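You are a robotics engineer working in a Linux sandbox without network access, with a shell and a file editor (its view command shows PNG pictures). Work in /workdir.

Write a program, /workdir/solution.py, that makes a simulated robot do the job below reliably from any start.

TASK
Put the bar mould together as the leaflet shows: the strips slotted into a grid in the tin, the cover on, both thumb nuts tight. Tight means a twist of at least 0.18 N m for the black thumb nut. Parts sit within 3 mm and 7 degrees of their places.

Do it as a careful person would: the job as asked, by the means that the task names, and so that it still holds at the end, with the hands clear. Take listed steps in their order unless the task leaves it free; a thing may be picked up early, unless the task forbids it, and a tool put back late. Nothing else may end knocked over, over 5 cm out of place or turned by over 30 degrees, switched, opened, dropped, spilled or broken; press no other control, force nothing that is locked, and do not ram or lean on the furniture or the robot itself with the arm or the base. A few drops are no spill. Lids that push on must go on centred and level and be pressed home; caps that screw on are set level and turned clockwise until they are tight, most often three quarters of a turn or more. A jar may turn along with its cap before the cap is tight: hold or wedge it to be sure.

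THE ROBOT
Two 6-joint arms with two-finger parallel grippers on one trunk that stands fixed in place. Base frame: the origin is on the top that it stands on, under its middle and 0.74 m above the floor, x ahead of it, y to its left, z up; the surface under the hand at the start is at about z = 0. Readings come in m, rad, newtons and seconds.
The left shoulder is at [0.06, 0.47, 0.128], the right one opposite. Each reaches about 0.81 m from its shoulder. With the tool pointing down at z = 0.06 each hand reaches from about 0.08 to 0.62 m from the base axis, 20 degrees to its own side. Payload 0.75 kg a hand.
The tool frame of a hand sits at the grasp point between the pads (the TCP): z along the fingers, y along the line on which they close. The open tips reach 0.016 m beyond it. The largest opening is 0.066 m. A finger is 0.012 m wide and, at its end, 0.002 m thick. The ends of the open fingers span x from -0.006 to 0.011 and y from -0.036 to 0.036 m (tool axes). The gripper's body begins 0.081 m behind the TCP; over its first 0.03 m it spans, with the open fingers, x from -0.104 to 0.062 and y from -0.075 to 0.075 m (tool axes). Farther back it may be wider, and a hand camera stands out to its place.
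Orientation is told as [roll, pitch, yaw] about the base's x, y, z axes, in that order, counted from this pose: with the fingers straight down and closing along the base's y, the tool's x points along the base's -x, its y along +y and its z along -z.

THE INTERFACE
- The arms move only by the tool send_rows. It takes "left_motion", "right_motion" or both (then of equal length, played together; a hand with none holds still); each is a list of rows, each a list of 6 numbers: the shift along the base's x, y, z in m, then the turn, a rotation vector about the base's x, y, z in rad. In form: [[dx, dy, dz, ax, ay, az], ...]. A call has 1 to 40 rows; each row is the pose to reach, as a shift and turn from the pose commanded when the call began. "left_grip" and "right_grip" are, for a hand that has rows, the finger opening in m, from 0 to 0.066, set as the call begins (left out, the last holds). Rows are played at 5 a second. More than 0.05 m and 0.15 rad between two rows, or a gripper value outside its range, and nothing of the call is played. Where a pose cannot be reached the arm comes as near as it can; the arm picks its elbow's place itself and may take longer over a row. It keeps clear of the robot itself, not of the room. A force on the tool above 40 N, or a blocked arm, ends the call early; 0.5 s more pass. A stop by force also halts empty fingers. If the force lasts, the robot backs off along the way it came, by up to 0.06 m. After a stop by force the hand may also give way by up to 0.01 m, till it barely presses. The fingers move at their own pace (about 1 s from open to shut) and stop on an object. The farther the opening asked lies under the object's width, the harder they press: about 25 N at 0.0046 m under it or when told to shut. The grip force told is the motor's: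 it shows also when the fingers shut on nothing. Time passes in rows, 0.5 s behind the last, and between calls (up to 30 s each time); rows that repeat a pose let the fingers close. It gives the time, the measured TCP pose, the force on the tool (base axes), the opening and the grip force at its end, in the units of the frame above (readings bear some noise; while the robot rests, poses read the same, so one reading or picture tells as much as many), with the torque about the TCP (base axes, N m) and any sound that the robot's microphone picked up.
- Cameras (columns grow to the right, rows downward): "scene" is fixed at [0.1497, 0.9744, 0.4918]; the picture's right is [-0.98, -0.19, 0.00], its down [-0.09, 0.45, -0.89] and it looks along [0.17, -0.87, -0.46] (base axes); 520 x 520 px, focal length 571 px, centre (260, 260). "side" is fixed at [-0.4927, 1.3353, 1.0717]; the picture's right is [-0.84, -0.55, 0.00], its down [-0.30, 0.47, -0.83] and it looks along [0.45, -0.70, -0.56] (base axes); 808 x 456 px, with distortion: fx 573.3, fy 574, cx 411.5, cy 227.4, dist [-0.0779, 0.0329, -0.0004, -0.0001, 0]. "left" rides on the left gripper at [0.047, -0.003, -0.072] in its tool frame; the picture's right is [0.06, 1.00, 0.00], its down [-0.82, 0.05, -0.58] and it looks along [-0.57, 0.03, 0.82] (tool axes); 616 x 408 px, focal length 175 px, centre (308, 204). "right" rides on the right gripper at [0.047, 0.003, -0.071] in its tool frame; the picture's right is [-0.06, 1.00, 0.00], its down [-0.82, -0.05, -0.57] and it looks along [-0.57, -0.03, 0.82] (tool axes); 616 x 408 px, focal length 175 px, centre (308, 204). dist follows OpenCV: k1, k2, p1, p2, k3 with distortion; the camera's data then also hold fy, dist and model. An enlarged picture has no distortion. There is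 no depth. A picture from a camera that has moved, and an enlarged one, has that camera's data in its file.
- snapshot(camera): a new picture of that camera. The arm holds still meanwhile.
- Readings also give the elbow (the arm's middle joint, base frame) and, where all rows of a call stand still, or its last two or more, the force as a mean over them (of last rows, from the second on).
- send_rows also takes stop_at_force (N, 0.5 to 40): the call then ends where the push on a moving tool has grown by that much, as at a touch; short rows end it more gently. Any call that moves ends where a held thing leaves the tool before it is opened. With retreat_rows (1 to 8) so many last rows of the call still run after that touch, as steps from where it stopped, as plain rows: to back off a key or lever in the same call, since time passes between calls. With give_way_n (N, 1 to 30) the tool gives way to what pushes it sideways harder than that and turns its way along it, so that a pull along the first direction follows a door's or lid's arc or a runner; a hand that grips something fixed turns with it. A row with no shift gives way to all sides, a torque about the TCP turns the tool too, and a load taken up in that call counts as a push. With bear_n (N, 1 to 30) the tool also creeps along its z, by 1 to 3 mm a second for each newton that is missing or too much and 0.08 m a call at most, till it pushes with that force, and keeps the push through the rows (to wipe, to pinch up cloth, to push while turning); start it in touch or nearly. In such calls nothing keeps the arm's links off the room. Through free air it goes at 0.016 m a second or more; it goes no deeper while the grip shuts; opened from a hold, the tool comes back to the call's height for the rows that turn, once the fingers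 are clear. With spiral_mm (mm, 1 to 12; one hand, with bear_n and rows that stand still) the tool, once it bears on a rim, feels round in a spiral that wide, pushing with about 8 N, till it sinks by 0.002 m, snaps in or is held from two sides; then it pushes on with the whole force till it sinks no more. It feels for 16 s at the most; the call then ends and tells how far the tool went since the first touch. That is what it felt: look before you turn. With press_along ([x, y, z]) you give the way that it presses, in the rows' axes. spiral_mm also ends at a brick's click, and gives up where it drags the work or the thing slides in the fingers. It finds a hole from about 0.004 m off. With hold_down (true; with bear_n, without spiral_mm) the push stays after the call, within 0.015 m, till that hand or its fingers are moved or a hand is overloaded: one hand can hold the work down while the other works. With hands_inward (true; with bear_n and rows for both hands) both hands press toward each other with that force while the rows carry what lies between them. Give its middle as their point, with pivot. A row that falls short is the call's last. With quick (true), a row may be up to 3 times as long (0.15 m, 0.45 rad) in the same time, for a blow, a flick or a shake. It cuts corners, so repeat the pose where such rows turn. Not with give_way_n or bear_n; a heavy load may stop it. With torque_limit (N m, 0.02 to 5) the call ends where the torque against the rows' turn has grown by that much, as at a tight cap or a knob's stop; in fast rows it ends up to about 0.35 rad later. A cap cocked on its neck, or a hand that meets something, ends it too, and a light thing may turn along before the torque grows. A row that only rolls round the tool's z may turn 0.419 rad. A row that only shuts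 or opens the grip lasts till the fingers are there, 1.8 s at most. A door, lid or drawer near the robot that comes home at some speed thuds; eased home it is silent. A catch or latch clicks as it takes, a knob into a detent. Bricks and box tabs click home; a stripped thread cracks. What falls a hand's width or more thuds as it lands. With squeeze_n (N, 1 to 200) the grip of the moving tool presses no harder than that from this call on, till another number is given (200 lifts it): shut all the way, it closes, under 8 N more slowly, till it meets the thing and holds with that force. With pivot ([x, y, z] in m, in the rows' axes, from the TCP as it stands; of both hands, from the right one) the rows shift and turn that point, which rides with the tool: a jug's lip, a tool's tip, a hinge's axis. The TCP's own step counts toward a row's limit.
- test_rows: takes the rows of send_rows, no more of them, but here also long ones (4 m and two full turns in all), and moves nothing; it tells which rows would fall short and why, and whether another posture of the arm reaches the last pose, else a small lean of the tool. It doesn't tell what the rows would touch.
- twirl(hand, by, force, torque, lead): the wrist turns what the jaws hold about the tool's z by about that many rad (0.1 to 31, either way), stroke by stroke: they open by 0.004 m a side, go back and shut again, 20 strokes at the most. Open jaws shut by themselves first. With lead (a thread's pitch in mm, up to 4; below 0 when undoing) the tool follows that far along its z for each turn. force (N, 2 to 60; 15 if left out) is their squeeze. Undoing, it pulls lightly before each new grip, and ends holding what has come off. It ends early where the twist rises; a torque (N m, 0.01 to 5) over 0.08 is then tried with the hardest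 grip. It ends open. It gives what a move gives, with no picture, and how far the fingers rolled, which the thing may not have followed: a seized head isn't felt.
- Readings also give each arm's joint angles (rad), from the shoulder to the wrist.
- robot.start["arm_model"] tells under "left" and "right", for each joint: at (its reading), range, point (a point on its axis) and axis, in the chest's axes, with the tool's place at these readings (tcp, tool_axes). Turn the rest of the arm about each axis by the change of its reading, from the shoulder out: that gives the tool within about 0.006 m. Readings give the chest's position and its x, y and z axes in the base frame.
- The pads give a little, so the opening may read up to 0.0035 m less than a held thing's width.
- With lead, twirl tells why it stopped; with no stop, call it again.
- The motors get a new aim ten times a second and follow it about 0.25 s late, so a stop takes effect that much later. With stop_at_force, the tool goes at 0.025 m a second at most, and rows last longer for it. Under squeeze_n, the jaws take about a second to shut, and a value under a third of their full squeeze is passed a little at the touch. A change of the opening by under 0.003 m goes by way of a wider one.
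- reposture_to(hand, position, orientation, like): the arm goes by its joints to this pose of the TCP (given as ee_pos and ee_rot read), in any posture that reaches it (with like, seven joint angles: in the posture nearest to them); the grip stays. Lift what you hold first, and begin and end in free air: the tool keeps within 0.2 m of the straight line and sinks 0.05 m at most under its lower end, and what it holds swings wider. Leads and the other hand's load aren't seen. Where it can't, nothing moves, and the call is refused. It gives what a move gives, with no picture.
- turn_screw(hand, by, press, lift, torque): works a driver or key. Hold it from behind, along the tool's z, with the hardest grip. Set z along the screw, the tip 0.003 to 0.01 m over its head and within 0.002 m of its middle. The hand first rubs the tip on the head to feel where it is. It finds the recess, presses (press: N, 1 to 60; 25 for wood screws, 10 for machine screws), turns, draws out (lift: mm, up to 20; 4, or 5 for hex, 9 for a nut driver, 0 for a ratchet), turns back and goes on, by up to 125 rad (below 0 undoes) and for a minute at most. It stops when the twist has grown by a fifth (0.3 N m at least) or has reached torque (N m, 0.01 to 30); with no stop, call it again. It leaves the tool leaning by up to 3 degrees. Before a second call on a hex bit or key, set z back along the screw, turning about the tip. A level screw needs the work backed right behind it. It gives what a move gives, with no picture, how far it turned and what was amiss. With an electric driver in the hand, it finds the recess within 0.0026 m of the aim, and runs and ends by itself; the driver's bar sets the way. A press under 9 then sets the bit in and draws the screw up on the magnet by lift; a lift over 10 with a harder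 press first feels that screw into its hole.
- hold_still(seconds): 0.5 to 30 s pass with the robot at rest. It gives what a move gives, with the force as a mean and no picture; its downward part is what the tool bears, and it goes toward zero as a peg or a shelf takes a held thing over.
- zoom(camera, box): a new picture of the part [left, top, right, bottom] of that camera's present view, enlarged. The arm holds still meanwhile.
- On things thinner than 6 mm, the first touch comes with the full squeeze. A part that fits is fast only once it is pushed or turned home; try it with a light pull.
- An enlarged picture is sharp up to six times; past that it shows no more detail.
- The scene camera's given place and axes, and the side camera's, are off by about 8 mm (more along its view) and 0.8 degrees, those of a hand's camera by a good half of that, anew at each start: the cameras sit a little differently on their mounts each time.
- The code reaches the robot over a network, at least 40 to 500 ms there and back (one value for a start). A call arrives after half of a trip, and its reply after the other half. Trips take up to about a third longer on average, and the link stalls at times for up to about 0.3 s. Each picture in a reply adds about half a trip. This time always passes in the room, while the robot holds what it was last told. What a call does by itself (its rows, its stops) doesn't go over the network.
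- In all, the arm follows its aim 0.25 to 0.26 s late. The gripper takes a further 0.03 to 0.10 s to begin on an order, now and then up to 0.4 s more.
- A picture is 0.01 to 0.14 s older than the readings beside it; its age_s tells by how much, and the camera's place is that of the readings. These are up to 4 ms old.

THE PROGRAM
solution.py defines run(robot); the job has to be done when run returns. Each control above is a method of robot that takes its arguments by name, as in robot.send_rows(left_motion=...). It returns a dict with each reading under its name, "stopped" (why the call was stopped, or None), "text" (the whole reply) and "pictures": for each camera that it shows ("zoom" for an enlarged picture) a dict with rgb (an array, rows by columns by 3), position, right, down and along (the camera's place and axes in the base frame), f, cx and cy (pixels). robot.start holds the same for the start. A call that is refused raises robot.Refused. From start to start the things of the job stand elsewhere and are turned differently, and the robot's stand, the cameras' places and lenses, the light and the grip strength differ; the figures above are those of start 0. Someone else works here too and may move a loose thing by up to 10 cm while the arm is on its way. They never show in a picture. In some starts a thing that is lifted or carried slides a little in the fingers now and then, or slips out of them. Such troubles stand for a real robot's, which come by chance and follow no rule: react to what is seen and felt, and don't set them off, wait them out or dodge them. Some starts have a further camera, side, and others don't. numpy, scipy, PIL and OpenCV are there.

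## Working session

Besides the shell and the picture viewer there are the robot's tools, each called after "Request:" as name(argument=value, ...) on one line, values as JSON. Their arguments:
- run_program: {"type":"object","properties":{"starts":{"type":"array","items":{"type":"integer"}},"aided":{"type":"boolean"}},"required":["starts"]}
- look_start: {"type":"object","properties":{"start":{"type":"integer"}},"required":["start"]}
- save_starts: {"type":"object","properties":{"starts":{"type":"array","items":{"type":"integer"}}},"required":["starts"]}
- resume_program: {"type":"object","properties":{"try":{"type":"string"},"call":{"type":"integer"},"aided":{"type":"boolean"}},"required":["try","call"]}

Start 0 reads:
clock: 0.0
left_ee_pos: [0.2989, 0.3349, 0.2715]
left_ee_rot: [0.007, 0.013, -0.002]
left_force: [0.8, -1.1, 0.2]
left_torque: [-0.03, 0.01, -0.01]
left_width: 0.0662
left_finger_force: 0.1
left_joint angles: [0.515, -0.262, 0.0, 1.707, 0.0, 1.712, 0.511]
left_elbow: [0.045, 0.4819, 0.4347]
right_ee_pos: [0.3952, -0.4697, 0.2033]
right_ee_rot: [-0.002, 0.014, 0.005]
right_force: [0.0, -0.8, 0.2]
right_torque: [0.03, -0.04, 0.0]
right_width: 0.0663
right_finger_force: 0.0
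right_joint angles: [0.002, -0.066, 0.0, 1.731, -0.002, 1.492, -0.003]
right_elbow: [0.103, -0.4708, 0.4314]
chest position: [0.0001, 0.0001, 0.1279]
chest axes: [[1.0, 0.0, 0.0], [0.0, 1.0, 0.0], [0.0, 0.0, 1.0]]
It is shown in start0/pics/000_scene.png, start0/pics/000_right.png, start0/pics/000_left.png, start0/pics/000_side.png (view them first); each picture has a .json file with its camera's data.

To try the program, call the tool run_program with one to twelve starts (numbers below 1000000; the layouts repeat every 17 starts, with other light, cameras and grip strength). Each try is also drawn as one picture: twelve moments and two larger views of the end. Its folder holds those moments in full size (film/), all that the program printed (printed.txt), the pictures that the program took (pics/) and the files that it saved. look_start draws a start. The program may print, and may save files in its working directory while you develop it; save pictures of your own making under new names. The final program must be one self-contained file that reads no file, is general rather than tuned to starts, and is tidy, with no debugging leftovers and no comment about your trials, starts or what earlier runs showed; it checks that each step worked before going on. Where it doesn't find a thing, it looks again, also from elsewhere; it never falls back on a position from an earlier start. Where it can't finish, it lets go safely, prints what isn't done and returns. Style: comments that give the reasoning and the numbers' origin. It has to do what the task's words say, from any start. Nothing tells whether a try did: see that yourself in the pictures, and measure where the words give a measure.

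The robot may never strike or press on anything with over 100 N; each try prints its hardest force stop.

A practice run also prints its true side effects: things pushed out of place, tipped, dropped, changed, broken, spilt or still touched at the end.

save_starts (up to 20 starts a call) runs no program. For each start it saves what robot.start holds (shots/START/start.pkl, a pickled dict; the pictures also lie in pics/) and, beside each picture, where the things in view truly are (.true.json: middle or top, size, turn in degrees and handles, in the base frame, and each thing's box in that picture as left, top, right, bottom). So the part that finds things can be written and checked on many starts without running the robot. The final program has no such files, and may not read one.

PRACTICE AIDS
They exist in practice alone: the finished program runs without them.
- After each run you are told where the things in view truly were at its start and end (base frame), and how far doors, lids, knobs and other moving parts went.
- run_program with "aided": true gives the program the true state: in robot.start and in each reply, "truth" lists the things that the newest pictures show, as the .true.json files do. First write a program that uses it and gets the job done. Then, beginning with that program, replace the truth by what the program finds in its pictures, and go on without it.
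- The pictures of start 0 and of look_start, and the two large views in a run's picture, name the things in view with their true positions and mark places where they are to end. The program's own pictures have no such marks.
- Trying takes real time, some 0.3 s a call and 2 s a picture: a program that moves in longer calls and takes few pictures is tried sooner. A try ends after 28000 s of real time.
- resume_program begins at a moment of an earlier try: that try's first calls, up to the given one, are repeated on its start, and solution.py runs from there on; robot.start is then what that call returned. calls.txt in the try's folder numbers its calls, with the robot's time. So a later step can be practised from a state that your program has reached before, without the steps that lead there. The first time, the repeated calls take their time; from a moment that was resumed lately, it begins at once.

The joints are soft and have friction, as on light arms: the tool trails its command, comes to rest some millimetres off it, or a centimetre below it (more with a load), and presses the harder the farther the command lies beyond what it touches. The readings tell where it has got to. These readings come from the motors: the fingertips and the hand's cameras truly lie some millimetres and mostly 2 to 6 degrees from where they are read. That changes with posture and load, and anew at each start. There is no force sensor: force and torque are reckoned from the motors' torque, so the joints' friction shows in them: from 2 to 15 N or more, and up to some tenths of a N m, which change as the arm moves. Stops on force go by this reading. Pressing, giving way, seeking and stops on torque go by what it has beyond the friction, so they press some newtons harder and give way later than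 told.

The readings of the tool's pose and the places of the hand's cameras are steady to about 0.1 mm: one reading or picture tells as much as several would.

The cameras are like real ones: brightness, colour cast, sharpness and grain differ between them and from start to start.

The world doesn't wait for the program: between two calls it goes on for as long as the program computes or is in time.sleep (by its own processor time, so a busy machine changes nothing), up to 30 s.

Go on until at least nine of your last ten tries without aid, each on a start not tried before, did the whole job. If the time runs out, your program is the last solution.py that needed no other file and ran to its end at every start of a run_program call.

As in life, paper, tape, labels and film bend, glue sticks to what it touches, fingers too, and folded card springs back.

```bash
cd /workdir; ls -laR . | head -60; nproc; free -g; python3 -c "import numpy, scipy, cv2, PIL; print(numpy.__version__, scipy.__version__, cv2.__version__, PIL.__version__)"; pip list 2>/dev/null
```

```text
.:
total 16
drwxr-xr-x  4 agent agent 4096 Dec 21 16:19 .
drwxr-xr-x 22 root  root  4096 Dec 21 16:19 ..
drwxr-xr-x  2 agent agent 4096 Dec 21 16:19 pics
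drwxr-xr-x  3 agent agent 4096 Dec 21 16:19 start0

./pics:
total 8
drwxr-xr-x 2 agent agent 4096 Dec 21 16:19 .
drwxr-xr-x 4 agent agent 4096 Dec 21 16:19 ..

./start0:
total 12
drwxr-xr-x 3 agent agent 4096 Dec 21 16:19 .
drwxr-xr-x 4 agent agent 4096 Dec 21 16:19 ..
drwxr-xr-x 2 agent agent 4096 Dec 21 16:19 pics

./start0/pics:
total 1520
drwxr-xr-x 2 agent agent   4096 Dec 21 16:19 .
drwxr-xr-x 3 agent agent   4096 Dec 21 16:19 ..
-rw-r--r-- 1 agent agent    197 Jan  1  1970 000_left.json
-rw-r--r-- 1 agent agent 328467 Jan  1  1970 000_left.png
-rw-r--r-- 1 agent agent    199 Jan  1  1970 000_right.json
-rw-r--r-- 1 agent agent 318000 Jan  1  1970 000_right.png
-rw-r--r-- 1 agent agent    198 Jan  1  1970 000_scene.json
-rw-r--r-- 1 agent agent 388829 Jan  1  1970 000_scene.png
-rw-r--r-- 1 agent agent    280 Jan  1  1970 000_side.json
-rw-r--r-- 1 agent agent 488801 Jan  1  1970 000_side.png
2
               total        used        free      shared  buff/cache   available
Mem:               3           0           3           0           0           3
Swap:              0           0           0
2.3.5 1.16.1 4.12.0 12.3.0
```

View /workdir/start0/pics/000_scene.png

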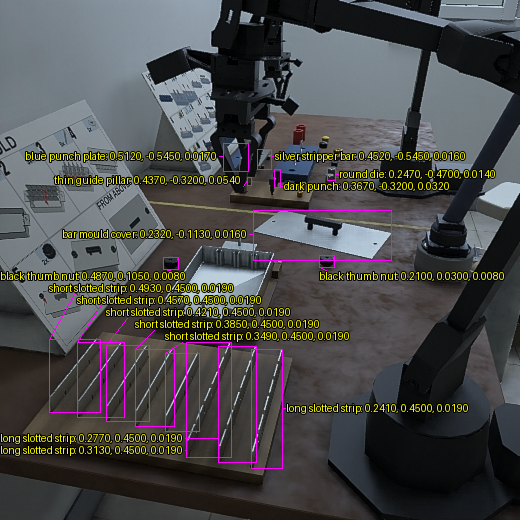

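View /workdir/start0/pics/000_right.png

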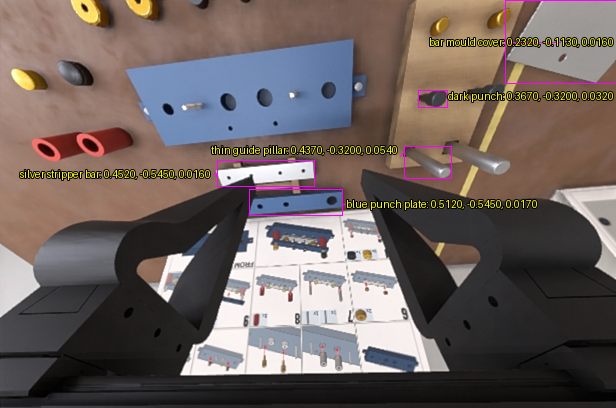

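View /workdir/start0/pics/000_left.png

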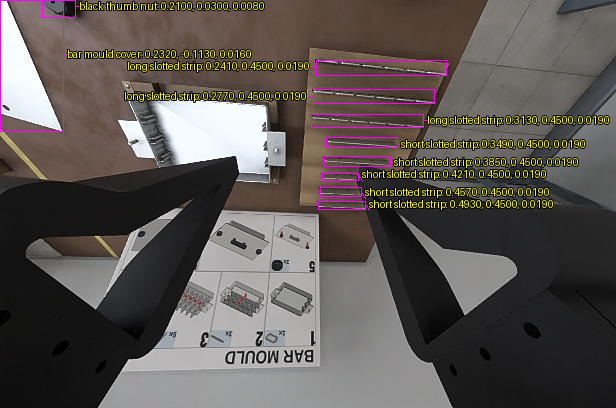

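View /workdir/start0/pics/000_side.png

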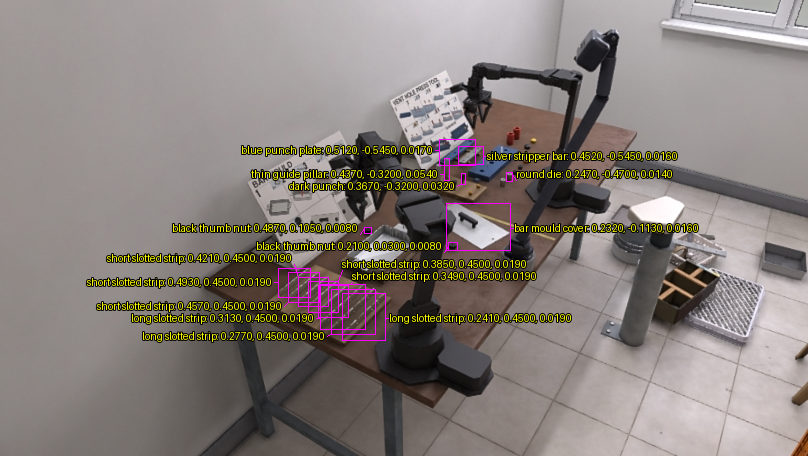

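Request:
save_starts(starts=[0,1,2,3,4,5,6,7,8,9,10,11,12,13,14,15,16])

```text
shots/0: start.pkl, pics/000_scene.true.json, pics/000_right.true.json, pics/000_left.true.json, pics/000_side.true.json
shots/1: start.pkl, pics/000_scene.true.json, pics/000_right.true.json, pics/000_left.true.json, pics/000_side.true.json
shots/2: start.pkl, pics/000_scene.true.json, pics/000_right.true.json, pics/000_left.true.json, pics/000_side.true.json
shots/3: start.pkl, pics/000_scene.true.json, pics/000_right.true.json, pics/000_left.true.json, pics/000_side.true.json
shots/4: start.pkl, pics/000_scene.true.json, pics/000_right.true.json, pics/000_left.true.json, pics/000_side.true.json
shots/5: start.pkl, pics/000_scene.true.json, pics/000_right.true.json, pics/000_left.true.json, pics/000_side.true.json
shots/6: start.pkl, pics/000_scene.true.json, pics/000_right.true.json, pics/000_left.true.json, pics/000_side.true.json
shots/7: start.pkl, pics/000_scene.true.json, pics/000_right.true.json, pics/000_left.true.json, pics/000_side.true.json
shots/8: start.pkl, pics/000_scene.true.json, pics/000_right.true.json, pics/000_left.true.json, pics/000_side.true.json
shots/9: start.pkl, pics/000_scene.true.json, pics/000_right.true.json, pics/000_left.true.json, pics/000_side.true.json
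shots/10: start.pkl, pics/000_scene.true.json, pics/000_right.true.json, pics/000_left.true.json, pics/000_side.true.json
shots/11: start.pkl, pics/000_scene.true.json, pics/000_right.true.json, pics/000_left.true.json, pics/000_side.true.json
shots/12: start.pkl, pics/000_scene.true.json, pics/000_right.true.json, pics/000_left.true.json, pics/000_side.true.json
shots/13: start.pkl, pics/000_scene.true.json, pics/000_right.true.json, pics/000_left.true.json, pics/000_side.true.json
shots/14: start.pkl, pics/000_scene.true.json, pics/000_right.true.json, pics/000_left.true.json, pics/000_side.true.json
shots/15: start.pkl, pics/000_scene.true.json, pics/000_right.true.json, pics/000_left.true.json, pics/000_side.true.json
shots/16: start.pkl, pics/000_scene.true.json, pics/000_right.true.json, pics/000_left.true.json, pics/000_side.true.json
```

```bash
cd /workdir; cat start0/pics/*.json; ls -R shots | head -40
```

```text
{"position": [0.2526, 0.3316, 0.344], "right": [-0.0579, 0.9983, 0.0072], "down": [0.8242, 0.0437, 0.5647], "along": [0.5634, 0.0385, -0.8253], "f": 175.4, "cx": 308.0, "cy": 204.0, "age_s": 0.019}{"position": [0.3502, -0.4663, 0.275], "right": [0.0541, 0.9985, -0.0042], "down": [0.8255, -0.0424, 0.5628], "along": [0.5618, -0.034, -0.8266], "f": 175.4, "cx": 308.0, "cy": 204.0, "age_s": 0.016}{"position": [0.1497, 0.9744, 0.4918], "right": [-0.9812, -0.1931, 0.0], "down": [-0.0888, 0.4511, -0.888], "along": [0.1714, -0.8713, -0.4597], "f": 571.4, "cx": 260.0, "cy": 260.0, "age_s": 0.016}{"position": [-0.4927, 1.3353, 1.0717], "right": [-0.8379, -0.5458, 0.0], "down": [-0.3045, 0.4675, -0.8299], "along": [0.4529, -0.6954, -0.5579], "f": 573.3, "cx": 411.5, "cy": 227.4, "fy": 574.0, "dist": [-0.0779, 0.0329, -0.0004, -0.0001, 0], "model": "radial", "age_s":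 0.034}shots:
0
1
10
11
12
13
14
15
16
2
3
4
5
6
7
8
9

shots/0:
pics
start.pkl

shots/0/pics:
000_left.json
000_left.png
000_left.true.json
000_right.json
000_right.png
000_right.true.json
000_scene.json
000_scene.png
000_scene.true.json
000_side.json
000_side.png
000_side.true.json

shots/1:
pics
start.pkl
```

```bash
cd /workdir; cat shots/0/pics/000_scene.true.json; echo; python3 -c "
import pickle
s=pickle.load(open('shots/0/start.pkl','rb'))
for k,v in s.items():
    if k=='pictures':
        for c,p in v.items(): print(c,{a:(b if a!='rgb' else b.shape) for a,b in p.items()})
    else: print(k,v)
"
```

```text
{"time_s": 0.0, "things": [{"name": "long slotted strip", "centre": [0.241, 0.45, 0.019], "size": [0.191, 0.002, 0.03], "yaw": -90.0, "tilt": 0, "foot_top_z": [0.004, 0.034], "box": [251, 349, 282, 468]}, {"name": "long slotted strip", "centre": [0.277, 0.45, 0.019], "size": [0.191, 0.002, 0.03], "yaw": -90.0, "tilt": 0, "foot_top_z": [0.004, 0.034], "box": [218, 346, 256, 462]}, {"name": "long slotted strip", "centre": [0.313, 0.45, 0.019], "size": [0.191, 0.002, 0.03], "yaw": -90.0, "tilt": 0, "foot_top_z": [0.004, 0.034], "box": [186, 342, 231, 457]}, {"name": "short slotted strip", "centre": [0.349, 0.45, 0.019], "size": [0.127, 0.002, 0.03], "yaw": -90.0, "tilt": 0, "foot_top_z": [0.004, 0.034], "box": [165, 353, 199, 431]}, {"name": "short slotted strip", "centre": [0.385, 0.45, 0.019], "size": [0.127, 0.002, 0.03], "yaw": -90.0, "tilt": 0, "foot_top_z": [0.004, 0.034], "box": [135, 349, 174, 426]}, {"name": "short slotted strip", "centre": [0.421, 0.45, 0.019], "size": [0.127, 0.002, 0.03], "yaw": -90.0, "tilt": 0, "foot_top_z": [0.004, 0.034], "box": [106, 345, 149, 421]}, {"name": "short slotted strip", "centre": [0.457, 0.45, 0.019], "size": [0.127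, 0.002, 0.03], "yaw": -90.0, "tilt": 0, "foot_top_z": [0.004, 0.034], "box": [77, 342, 124, 417]}, {"name": "short slotted strip", "centre": [0.493, 0.45, 0.019], "size": [0.127, 0.002, 0.03], "yaw": -90.0, "tilt": 0, "foot_top_z": [0.004, 0.034], "box": [49, 339, 100, 412]}, {"name": "bar mould cover", "centre": [0.232, -0.113, 0.016], "size": [0.256, 0.136, 0.032], "yaw": 164.0, "tilt": 0, "foot_top_z": [0.0, 0.032], "box": [253, 210, 391, 260]}, {"name": "black thumb nut", "centre": [0.21, 0.03, 0.008], "size": [0.027, 0.026, 0.016], "yaw": 109.0, "tilt": 0, "foot_top_z": [0.0, 0.016], "box": [319, 255, 334, 267]}, {"name": "black thumb nut", "centre": [0.487, 0.105, 0.008], "size": [0.027, 0.026, 0.016], "yaw": 39.0, "tilt": 0, "foot_top_z": [0.0, 0.016], "box": [163, 257, 178, 269]}, {"name": "silver stripper bar", "centre": [0.452, -0.545, 0.016], "size": [0.156, 0.028, 0.008], "yaw": -90.0, "tilt": 0, "foot_top_z": [0.012, 0.02], "box": [257, 149, 271, 169]}, {"name": "thin guide pillar", "centre": [0.437, -0.32, 0.054], "size": [0.014, 0.014, 0.099], "yaw": -90.0, "tilt": 0, "foot_top_z": [0.004, 0.103], "box": [247, 177, 251, 185]}, {"name": "dark punch", "centre": [0.367, -0.32, 0.032], "size": [0.016, 0.016, 0.056], "yaw": -90.0, "tilt": 0, "foot_top_z": [0.004, 0.06], "box": [274, 169, 280, 187]}, {"name": "blue punch plate", "centre": [0.512, -0.545, 0.017], "size": [0.248, 0.032, 0.01], "yaw": -90.0, "tilt": 0, "foot_top_z": [0.012, 0.022], "box": [223, 143, 248, 171]}, {"name": "round die", "centre": [0.247, -0.47, 0.014], "size": [0.02, 0.02, 0.028], "yaw": -90.0, "tilt": 0, "foot_top_z": [0.0, 0.028], "box": [327, 167, 335, 180]}]}
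stopped None
text clock: 0.0
left_ee_pos: [0.2989, 0.3349, 0.2715]
left_ee_rot: [0.007, 0.013, -0.002]
left_force: [0.8, -1.1, 0.2]
left_torque: [-0.03, 0.01, -0.01]
left_width: 0.0662
left_finger_force: 0.1
left_joint angles: [0.515, -0.262, 0.0, 1.707, 0.0, 1.712, 0.511]
left_elbow: [0.045, 0.4819, 0.4347]
right_ee_pos: [0.3952, -0.4697, 0.2033]
right_ee_rot: [-0.002, 0.014, 0.005]
right_force: [0.0, -0.8, 0.2]
right_torque: [0.03, -0.04, 0.0]
right_width: 0.0663
right_finger_force: 0.0
right_joint angles: [0.002, -0.066, 0.0, 1.731, -0.002, 1.492, -0.003]
right_elbow: [0.103, -0.4708, 0.4314]
chest position: [0.0001, 0.0001, 0.1279]
chest axes: [[1.0, 0.0, 0.0], [0.0, 1.0, 0.0], [0.0, 0.0, 1.0]]
clock 0.0
left_ee_pos [0.2989, 0.3349, 0.2715]
left_ee_rot [0.007, 0.013, -0.002]
left_force [0.8, -1.1, 0.2]
left_torque [-0.03, 0.01, -0.01]
left_width 0.0662
left_finger_force 0.1
left_joint angles [0.515, -0.262, 0.0, 1.707, 0.0, 1.712, 0.511]
left_elbow [0.045, 0.4819, 0.4347]
right_ee_pos [0.3952, -0.4697, 0.2033]
right_ee_rot [-0.002, 0.014, 0.005]
right_force [0.0, -0.8, 0.2]
right_torque [0.03, -0.04, 0.0]
right_width 0.0663
right_finger_force 0.0
right_joint angles [0.002, -0.066, 0.0, 1.731, -0.002, 1.492, -0.003]
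right_elbow [0.103, -0.4708, 0.4314]
chest position [0.0001, 0.0001, 0.1279]
chest axes [[1.0, 0.0, 0.0], [0.0, 1.0, 0.0], [0.0, 0.0, 1.0]]
scene {'position': array([0.1497, 0.9744, 0.4918]), 'right': array([-0.9812, -0.1931,  0.    ]), 'down': array([-0.0888,  0.4511, -0.888 ]), 'along': array([ 0.1714, -0.8713, -0.4597]), 'f': 571.4, 'cx': 260.0, 'cy': 260.0, 'age_s': 0.016, 'rgb': (520, 520, 3)}
right {'position': array([ 0.3502, -0.4663,  0.275 ]), 'right': array([ 0.0541,  0.9985, -0.0042]), 'down': array([ 0.8255, -0.0424,  0.5628]), 'along': array([ 0.5618, -0.034 , -0.8266]), 'f': 175.4, 'cx': 308.0, 'cy': 204.0, 'age_s': 0.016, 'rgb': (408, 616, 3)}
left {'position': array([0.2526, 0.3316, 0.344 ]), 'right': array([-0.0579,  0.9983,  0.0072]), 'down': array([0.8242, 0.0437, 0.5647]), 'along': array([ 0.5634,  0.0385, -0.8253]), 'f': 175.4, 'cx': 308.0, 'cy': 204.0, 'age_s': 0.019, 'rgb': (408, 616, 3)}
side {'position': array([-0.4927,  1.3353,  1.0717]), 'right': array([-0.8379, -0.5458,  0.    ]), 'down': array([-0.3045,  0.4675, -0.8299]), 'along': array([ 0.4529, -0.6954, -0.5579]), 'f': 573.3, 'cx': 411.5, 'cy': 227.4, 'fy': 574.0, 'dist': array([-0.0779,  0.0329, -0.0004, -0.0001,  0.    ]), 'model': 'radial', 'age_s': 0.034, 'rgb': (456, 808, 3)}
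arm_model {'left': {'at': [0.51522, -0.2625, 0.0, 1.70606, -0.00052, 1.71269, 0.51225], 'range': [[-3.05433, 3.05433], [-1.81514, 1.22173], [0.0, 0.0], [0.03491, 3.10669], [-3.05433, 3.05433], [-1.8326, 2.19911], [-3.05433, 3.05433]], 'point': [[0.06, 0.47, -0.048], [0.06, 0.47, 0.0], [0.06, 0.47, 0.0], [0.0423, 0.48, 0.3052], [0.2149, 0.3822, 0.3306], [0.3013, 0.3334, 0.3432], [0.2999, 0.3342, 0.2385]], 'axis': [[0.0, 0.0, -1.0], [0.4928, 0.8701, 0.0], [0.0, 0.0, 0.0], [0.4928, 0.8701, 0.0], [-0.8631, 0.4888, -0.1268], [0.4927, 0.8702, 0.0005], [0.0126, -0.0077, 0.9999]], 'slides': [False, False, False, False, False, False, False], 'tcp': [0.2988, 0.3349, 0.1435], 'tool_axes': [[-0.9999, 0.0022, 0.0119], [0.0023, 1.0, 0.0077], [-0.0118, 0.0077, -0.9999]]}, 'right': {'at': [0.00209, -0.06615, 0.0, 1.73137, -0.00227, 1.49138, -0.00367], 'range': [[-3.05433, 3.05433], [-1.81514, 1.22173], [0.0, 0.0], [0.03491, 3.10669], [-3.05433, 3.05433], [-1.8326, 2.19911], [-3.05433, 3.05433]], 'point': [[0.06, -0.47, -0.048], [0.06, -0.47, 0.0], [0.06, -0.47, 0.0], [0.0996, -0.4699, 0.3033], [0.2987, -0.4695, 0.2845], [0.3983, -0.4693, 0.275], [0.3967, -0.4695, 0.1703]], 'axis': [[0.0, 0.0, 1.0], [-0.0022, 1.0, 0.0], [0.0, 0.0, 0.0], [-0.0022, 1.0, 0.0], [0.9955, 0.0022, -0.0943], [-0.0024, 1.0, -0.0022], [-0.0151, -0.0022, -0.9999]], 'slides': [False, False, False, False, False, False, False], 'tcp': [0.3953, -0.4697, 0.0753], 'tool_axes': [[-0.9999, -0.0051, 0.0143], [-0.0052, 1.0, -0.0021], [-0.0143, -0.0022, -0.9999]]}}
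```

```bash
cd /workdir; mkdir -p tmp; python3 -c "
from PIL import Image
ims=[Image.open(f'shots/{i}/pics/000_scene.png') for i in range(17)]
print([i.size for i in ims])
W=Image.new('RGB',(520*3,520*3))
for k in range(9): W.paste(ims[k],(520*(k%3),520*(k//3)))
W.save('tmp/a.png')
W=Image.new('RGB',(520*3,520*3))
for k in range(8): W.paste(ims[k+9],(520*(k%3),520*(k//3)))
W.save('tmp/b.png')
"
```

```text
[(520, 520), (520, 520), (520, 520), (520, 520), (520, 520), (520, 520), (520, 520), (520, 520), (520, 520), (520, 520), (520, 520), (520, 520), (520, 520), (520, 520), (520, 520), (520, 520), (520, 520)]
```

View /workdir/tmp/a.png

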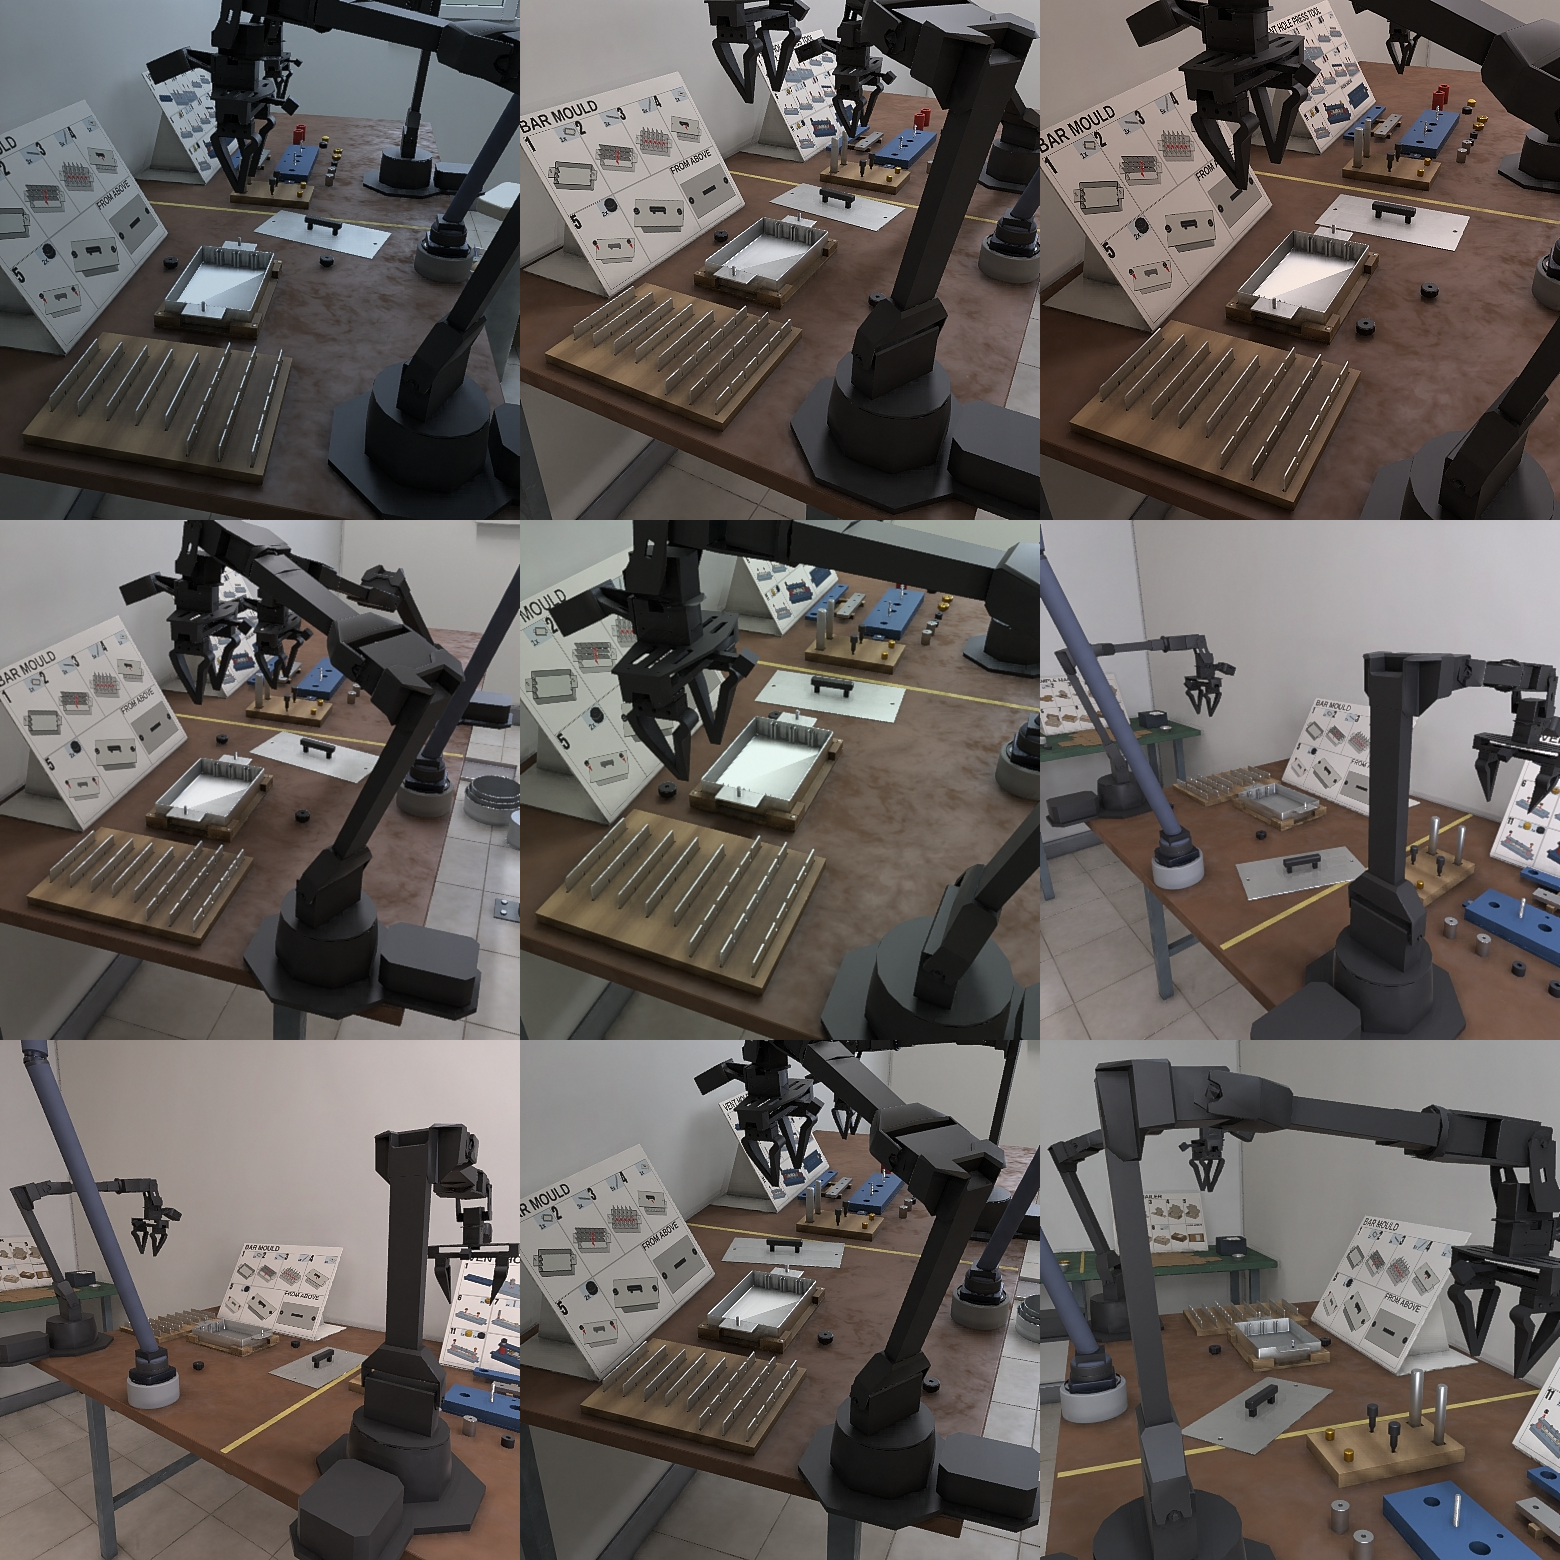

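View /workdir/tmp/b.png

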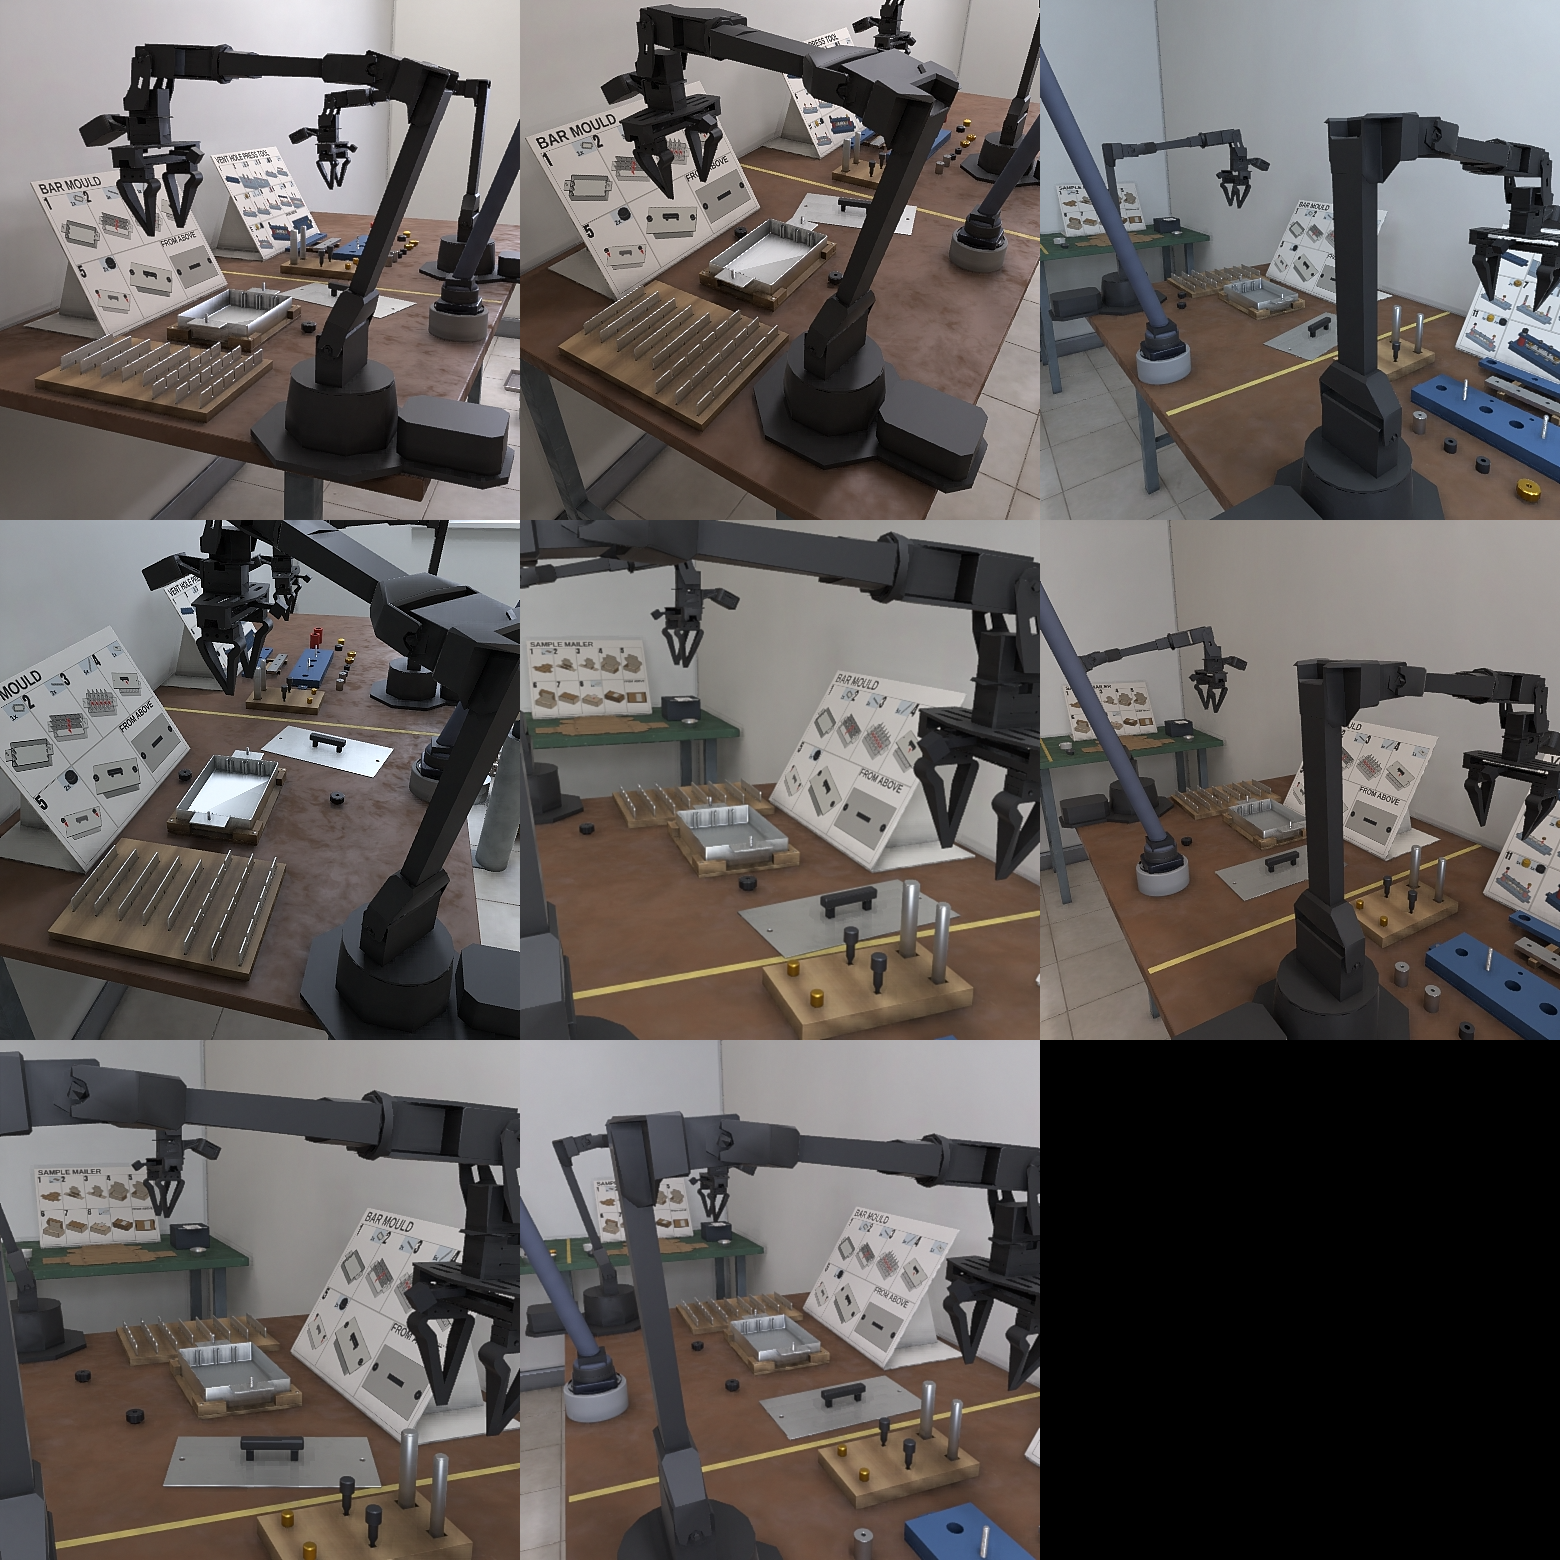

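```bash
cd /workdir; python3 -c "
import json,glob,pickle
names=set()
for i in range(17):
    seen={}
    for f in glob.glob(f'shots/{i}/pics/*.true.json'):
        for t in json.load(open(f))['things']:
            names.add(t['name'])
            seen[(t['name'],tuple(t['centre']))]=t
    s=pickle.load(open(f'shots/{i}/start.pkl','rb'))
    print('---',i,list(s['pictures']),s['left_ee_pos'],s['left_ee_rot'],s['right_ee_pos'],s['chest position'], s['arm_model']['left']['point'][0], s['pictures']['left']['f'])
    for k,t in sorted(seen.items()):
        if any(w in k[0] for w in ['cover','thumb','tin','mould']): print('  ',k,t['yaw'],t['size'], {a:b for a,b in t.items() if a not in ('name','centre','size','yaw','box','tilt','foot_top_z')})
    st=[(k[1],t['yaw']) for k,t in sorted(seen.items()) if 'strip' in k[0] and 'slotted' in k[0]]
    print('  ',len(st),st[0],st[-1])
print(names)
"
```

```text
--- 0 ['scene', 'right', 'left', 'side'] [0.2989, 0.3349, 0.2715] [0.007, 0.013, -0.002] [0.3952, -0.4697, 0.2033] [0.0001, 0.0001, 0.1279] [0.06, 0.47, -0.048] 175.4
   ('bar mould cover', (0.232, -0.113, 0.016)) 164.0 [0.256, 0.136, 0.032] {}
   ('black thumb nut', (0.21, 0.03, 0.008)) 109.0 [0.027, 0.026, 0.016] {}
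   ('black thumb nut', (0.487, 0.105, 0.008)) 39.0 [0.027, 0.026, 0.016] {}
   8 ((0.241, 0.45, 0.019), -90.0) ((0.493, 0.45, 0.019), -90.0)
--- 1 ['scene', 'right', 'left', 'side'] [0.2953, 0.3363, 0.3469] [0.004, 0.012, -0.002] [0.2889, 0.0044, 0.2193] [0.0001, 0.0001, 0.1281] [0.06, 0.47, -0.048] 175.4
   ('bar mould cover', (0.37, -0.118, 0.016)) 173.0 [0.256, 0.136, 0.032] {}
   ('bar mould tin', (0.367, 0.185, 0.032)) -90.0 [0.256, 0.134, 0.052] {}
   ('black thumb nut', (0.161, 0.216, 0.008)) -145.0 [0.027, 0.026, 0.016] {}
   ('black thumb nut', (0.496, 0.137, 0.008)) 48.0 [0.027, 0.026, 0.016] {}
   8 ((0.241, 0.45, 0.019), -90.0) ((0.493, 0.45, 0.019), -90.0)
--- 2 ['scene', 'right', 'left', 'side'] [0.3114, 0.3885, 0.3189] [0.003, 0.01, 0.002] [0.3959, -0.4697, 0.2035] [0.0001, -0.0, 0.128] [0.06, 0.47, -0.048] 175.4
   ('bar mould cover', (0.308, -0.135, 0.016)) -1.0 [0.256, 0.136, 0.032] {}
   ('black thumb nut', (0.191, 0.079, 0.008)) 57.0 [0.027, 0.026, 0.016] {}
   ('black thumb nut', (0.251, 0.202, 0.008)) -87.0 [0.027, 0.026, 0.016] {}
   8 ((0.241, 0.4, 0.019), -90.0) ((0.493, 0.4, 0.019), -90.0)
--- 3 ['scene', 'right', 'left', 'side'] [0.2596, 0.3774, 0.3287] [0.005, 0.01, -0.002] [0.2888, 0.0002, 0.2187] [0.0, -0.0001, 0.1278] [0.06, 0.47, -0.048] 175.4
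   ('bar mould cover', (0.243, -0.135, 0.016)) -14.0 [0.256, 0.136, 0.032] {}
   ('bar mould tin', (0.367, 0.135, 0.032)) -90.0 [0.256, 0.134, 0.052] {}
   ('black thumb nut', (0.194, 0.134, 0.008)) 177.0 [0.027, 0.026, 0.016] {}
   ('black thumb nut', (0.457, -0.128, 0.008)) 77.0 [0.027, 0.026, 0.016] {}
   8 ((0.241, 0.4, 0.019), -90.0) ((0.493, 0.4, 0.019), -90.0)
--- 4 ['scene', 'right', 'left', 'side'] [0.3078, 0.456, 0.256] [0.002, 0.01, 0.0] [0.3954, -0.4694, 0.2032] [-0.0, -0.0, 0.1281] [0.06, 0.47, -0.048] 175.4
   ('bar mould cover', (0.363, -0.156, 0.016)) 3.0 [0.256, 0.136, 0.032] {}
   ('black thumb nut', (0.422, -0.024, 0.008)) -166.0 [0.027, 0.026, 0.016] {}
   ('black thumb nut', (0.489, 0.234, 0.008)) 169.0 [0.027, 0.026, 0.016] {}
   8 ((0.241, 0.4, 0.019), -90.0) ((0.493, 0.4, 0.019), -90.0)
--- 5 ['scene', 'right', 'left', 'side'] [0.3223, 0.4279, 0.2521] [0.005, 0.012, 0.0] [0.395, -0.4703, 0.2034] [0.0001, 0.0, 0.128] [0.06, 0.47, -0.048] 175.4
   ('bar mould cover', (0.201, -0.153, 0.016)) 157.0 [0.256, 0.136, 0.032] {}
   ('black thumb nut', (0.14, 0.346, 0.008)) -3.0 [0.027, 0.026, 0.016] {}
   ('black thumb nut', (0.228, 0.026, 0.008)) -42.0 [0.027, 0.026, 0.016] {}
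   8 ((0.241, 0.4, 0.019), -90.0) ((0.493, 0.4, 0.019), -90.0)
--- 6 ['scene', 'right', 'left', 'side'] [0.3132, 0.4366, 0.2582] [0.003, 0.012, 0.0] [0.3955, -0.4694, 0.2034] [0.0, -0.0, 0.128] [0.06, 0.47, -0.048] 175.4
   ('bar mould cover', (0.37, -0.169, 0.016)) -2.0 [0.256, 0.136, 0.032] {}
   ('black thumb nut', (0.161, 0.049, 0.008)) 12.0 [0.027, 0.026, 0.016] {}
   ('black thumb nut', (0.444, -0.035, 0.008)) 174.0 [0.027, 0.026, 0.016] {}
   8 ((0.241, 0.4, 0.019), -90.0) ((0.493, 0.4, 0.019), -90.0)
--- 7 ['scene', 'right', 'left', 'side'] [0.2588, 0.3289, 0.3468] [0.005, 0.009, -0.002] [0.3954, -0.4704, 0.2031] [-0.0, -0.0, 0.1279] [0.06, 0.47, -0.048] 175.4
   ('bar mould cover', (0.442, -0.158, 0.016)) 12.0 [0.256, 0.136, 0.032] {}
   ('black thumb nut', (0.036, 0.265, 0.008)) 164.0 [0.027, 0.026, 0.016] {}
   ('black thumb nut', (0.233, 0.185, 0.008)) 3.0 [0.027, 0.026, 0.016] {}
   8 ((0.241, 0.4, 0.019), -90.0) ((0.493, 0.4, 0.019), -90.0)
--- 8 ['scene', 'right', 'left', 'side'] [0.2747, 0.3898, 0.3458] [0.006, 0.01, 0.002] [0.3953, -0.47, 0.2031] [-0.0, 0.0, 0.128] [0.06, 0.47, -0.048] 175.4
   ('bar mould cover', (0.253, -0.098, 0.016)) -139.0 [0.256, 0.136, 0.032] {}
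   ('black thumb nut', (0.241, 0.21, 0.008)) 69.0 [0.027, 0.026, 0.016] {}
   ('black thumb nut', (0.481, 0.179, 0.008)) -52.0 [0.027, 0.026, 0.016] {}
   8 ((0.241, 0.45, 0.019), -90.0) ((0.493, 0.45, 0.019), -90.0)
--- 9 ['scene', 'right', 'left', 'side'] [0.3127, 0.4585, 0.2494] [0.003, 0.01, 0.0] [0.3954, -0.4707, 0.2032] [-0.0, 0.0, 0.1281] [0.06, 0.47, -0.048] 175.4
   ('bar mould cover', (0.248, -0.127, 0.016)) 163.0 [0.256, 0.136, 0.032] {}
   ('black thumb nut', (0.241, 0.103, 0.008)) -29.0 [0.027, 0.026, 0.016] {}
   ('black thumb nut', (0.471, 0.087, 0.008)) -81.0 [0.027, 0.026, 0.016] {}
   8 ((0.241, 0.4, 0.019), -90.0) ((0.493, 0.4, 0.019), -90.0)
--- 10 ['scene', 'right', 'left', 'side'] [0.3246, 0.4323, 0.2532] [0.004, 0.012, 0.0] [0.3952, -0.4703, 0.2035] [-0.0001, 0.0001, 0.1281] [0.06, 0.47, -0.048] 175.4
   ('bar mould cover', (0.279, -0.049, 0.016)) -164.0 [0.256, 0.136, 0.032] {}
   ('black thumb nut', (0.191, 0.214, 0.008)) -52.0 [0.027, 0.026, 0.016] {}
   ('black thumb nut', (0.435, 0.169, 0.008)) -164.0 [0.027, 0.026, 0.016] {}
   8 ((0.191, 0.5, 0.019), -90.0) ((0.443, 0.5, 0.019), -90.0)
--- 11 ['scene', 'right', 'left', 'side'] [0.394, 0.4107, 0.2777] [0.005, 0.014, 0.0] [0.3957, -0.4694, 0.2036] [-0.0001, -0.0, 0.1281] [0.06, 0.47, -0.048] 175.4
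   ('bar mould cover', (0.363, -0.041, 0.016)) 16.0 [0.256, 0.136, 0.032] {}
   ('black thumb nut', (0.168, 0.329, 0.008)) -59.0 [0.027, 0.026, 0.016] {}
   ('black thumb nut', (0.204, 0.416, 0.008)) 160.0 [0.027, 0.026, 0.016] {}
   8 ((0.241, 0.5, 0.019), -90.0) ((0.493, 0.5, 0.019), -90.0)
--- 12 ['scene', 'right', 'left', 'side'] [0.2888, 0.3031, 0.318] [0.007, 0.01, 0.0] [0.3955, -0.4691, 0.2035] [-0.0001, 0.0001, 0.128] [0.06, 0.47, -0.048] 175.4
   ('bar mould cover', (0.227, -0.112, 0.016)) 166.0 [0.256, 0.136, 0.032] {}
   ('black thumb nut', (0.177, 0.087, 0.008)) -34.0 [0.027, 0.026, 0.016] {}
   ('black thumb nut', (0.483, 0.074, 0.008)) -150.0 [0.027, 0.026, 0.016] {}
   8 ((0.241, 0.4, 0.019), -90.0) ((0.493, 0.4, 0.019), -90.0)
--- 13 ['scene', 'right', 'left', 'side'] [0.3688, 0.4518, 0.2894] [0.004, 0.013, 0.0] [0.3954, -0.4704, 0.2033] [-0.0, -0.0001, 0.1279] [0.06, 0.47, -0.048] 175.4
   ('bar mould cover', (0.439, -0.163, 0.016)) 6.0 [0.256, 0.136, 0.032] {}
   ('black thumb nut', (0.155, 0.289, 0.008)) -148.0 [0.027, 0.026, 0.016] {}
   ('black thumb nut', (0.342, -0.039, 0.008)) 98.0 [0.027, 0.026, 0.016] {}
   8 ((0.241, 0.4, 0.019), -90.0) ((0.493, 0.4, 0.019), -90.0)
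--- 14 ['scene', 'right', 'left', 'side'] [0.2901, 0.4078, 0.2968] [0.005, 0.012, 0.0] [0.3953, -0.4696, 0.2033] [-0.0001, 0.0, 0.1281] [0.06, 0.47, -0.048] 175.4
   ('bar mould cover', (0.232, -0.081, 0.016)) -179.0 [0.256, 0.136, 0.032] {}
   ('black thumb nut', (0.103, 0.153, 0.008)) 23.0 [0.027, 0.026, 0.016] {}
   ('black thumb nut', (0.282, -0.195, 0.008)) -56.0 [0.027, 0.026, 0.016] {}
   8 ((0.191, 0.4, 0.019), -90.0) ((0.443, 0.4, 0.019), -90.0)
--- 15 ['scene', 'right', 'left', 'side'] [0.3282, 0.4746, 0.255] [-0.002, 0.014, -0.004] [0.3955, -0.4692, 0.2037] [-0.0, -0.0, 0.1281] [0.06, 0.47, -0.048] 175.4
   ('bar mould cover', (0.346, -0.134, 0.016)) 161.0 [0.256, 0.136, 0.032] {}
   ('black thumb nut', (0.142, 0.242, 0.008)) 25.0 [0.027, 0.026, 0.016] {}
   ('black thumb nut', (0.199, 0.044, 0.008)) -2.0 [0.027, 0.026, 0.016] {}
   8 ((0.241, 0.4, 0.019), -90.0) ((0.493, 0.4, 0.019), -90.0)
--- 16 ['scene', 'right', 'left', 'side'] [0.3373, 0.4882, 0.2538] [0.001, 0.012, 0.0] [0.3954, -0.4704, 0.2033] [0.0001, -0.0001, 0.128] [0.06, 0.47, -0.048] 175.4
   ('bar mould cover', (0.389, -0.147, 0.016)) 2.0 [0.256, 0.136, 0.032] {}
   ('black thumb nut', (0.217, 0.198, 0.008)) 89.0 [0.027, 0.026, 0.016] {}
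   ('black thumb nut', (0.231, -0.019, 0.008)) 92.0 [0.027, 0.026, 0.016] {}
   8 ((0.241, 0.4, 0.019), -90.0) ((0.493, 0.4, 0.019), -90.0)
{'dark punch', 'blue punch plate', 'thick guide pillar', 'bar mould cover', 'long slotted strip', 'silver stripper bar', 'round die', 'brass stop pin', 'leaflet', 'black thumb nut', 'short slotted strip', 'bar mould tin', 'thin guide pillar'}
```

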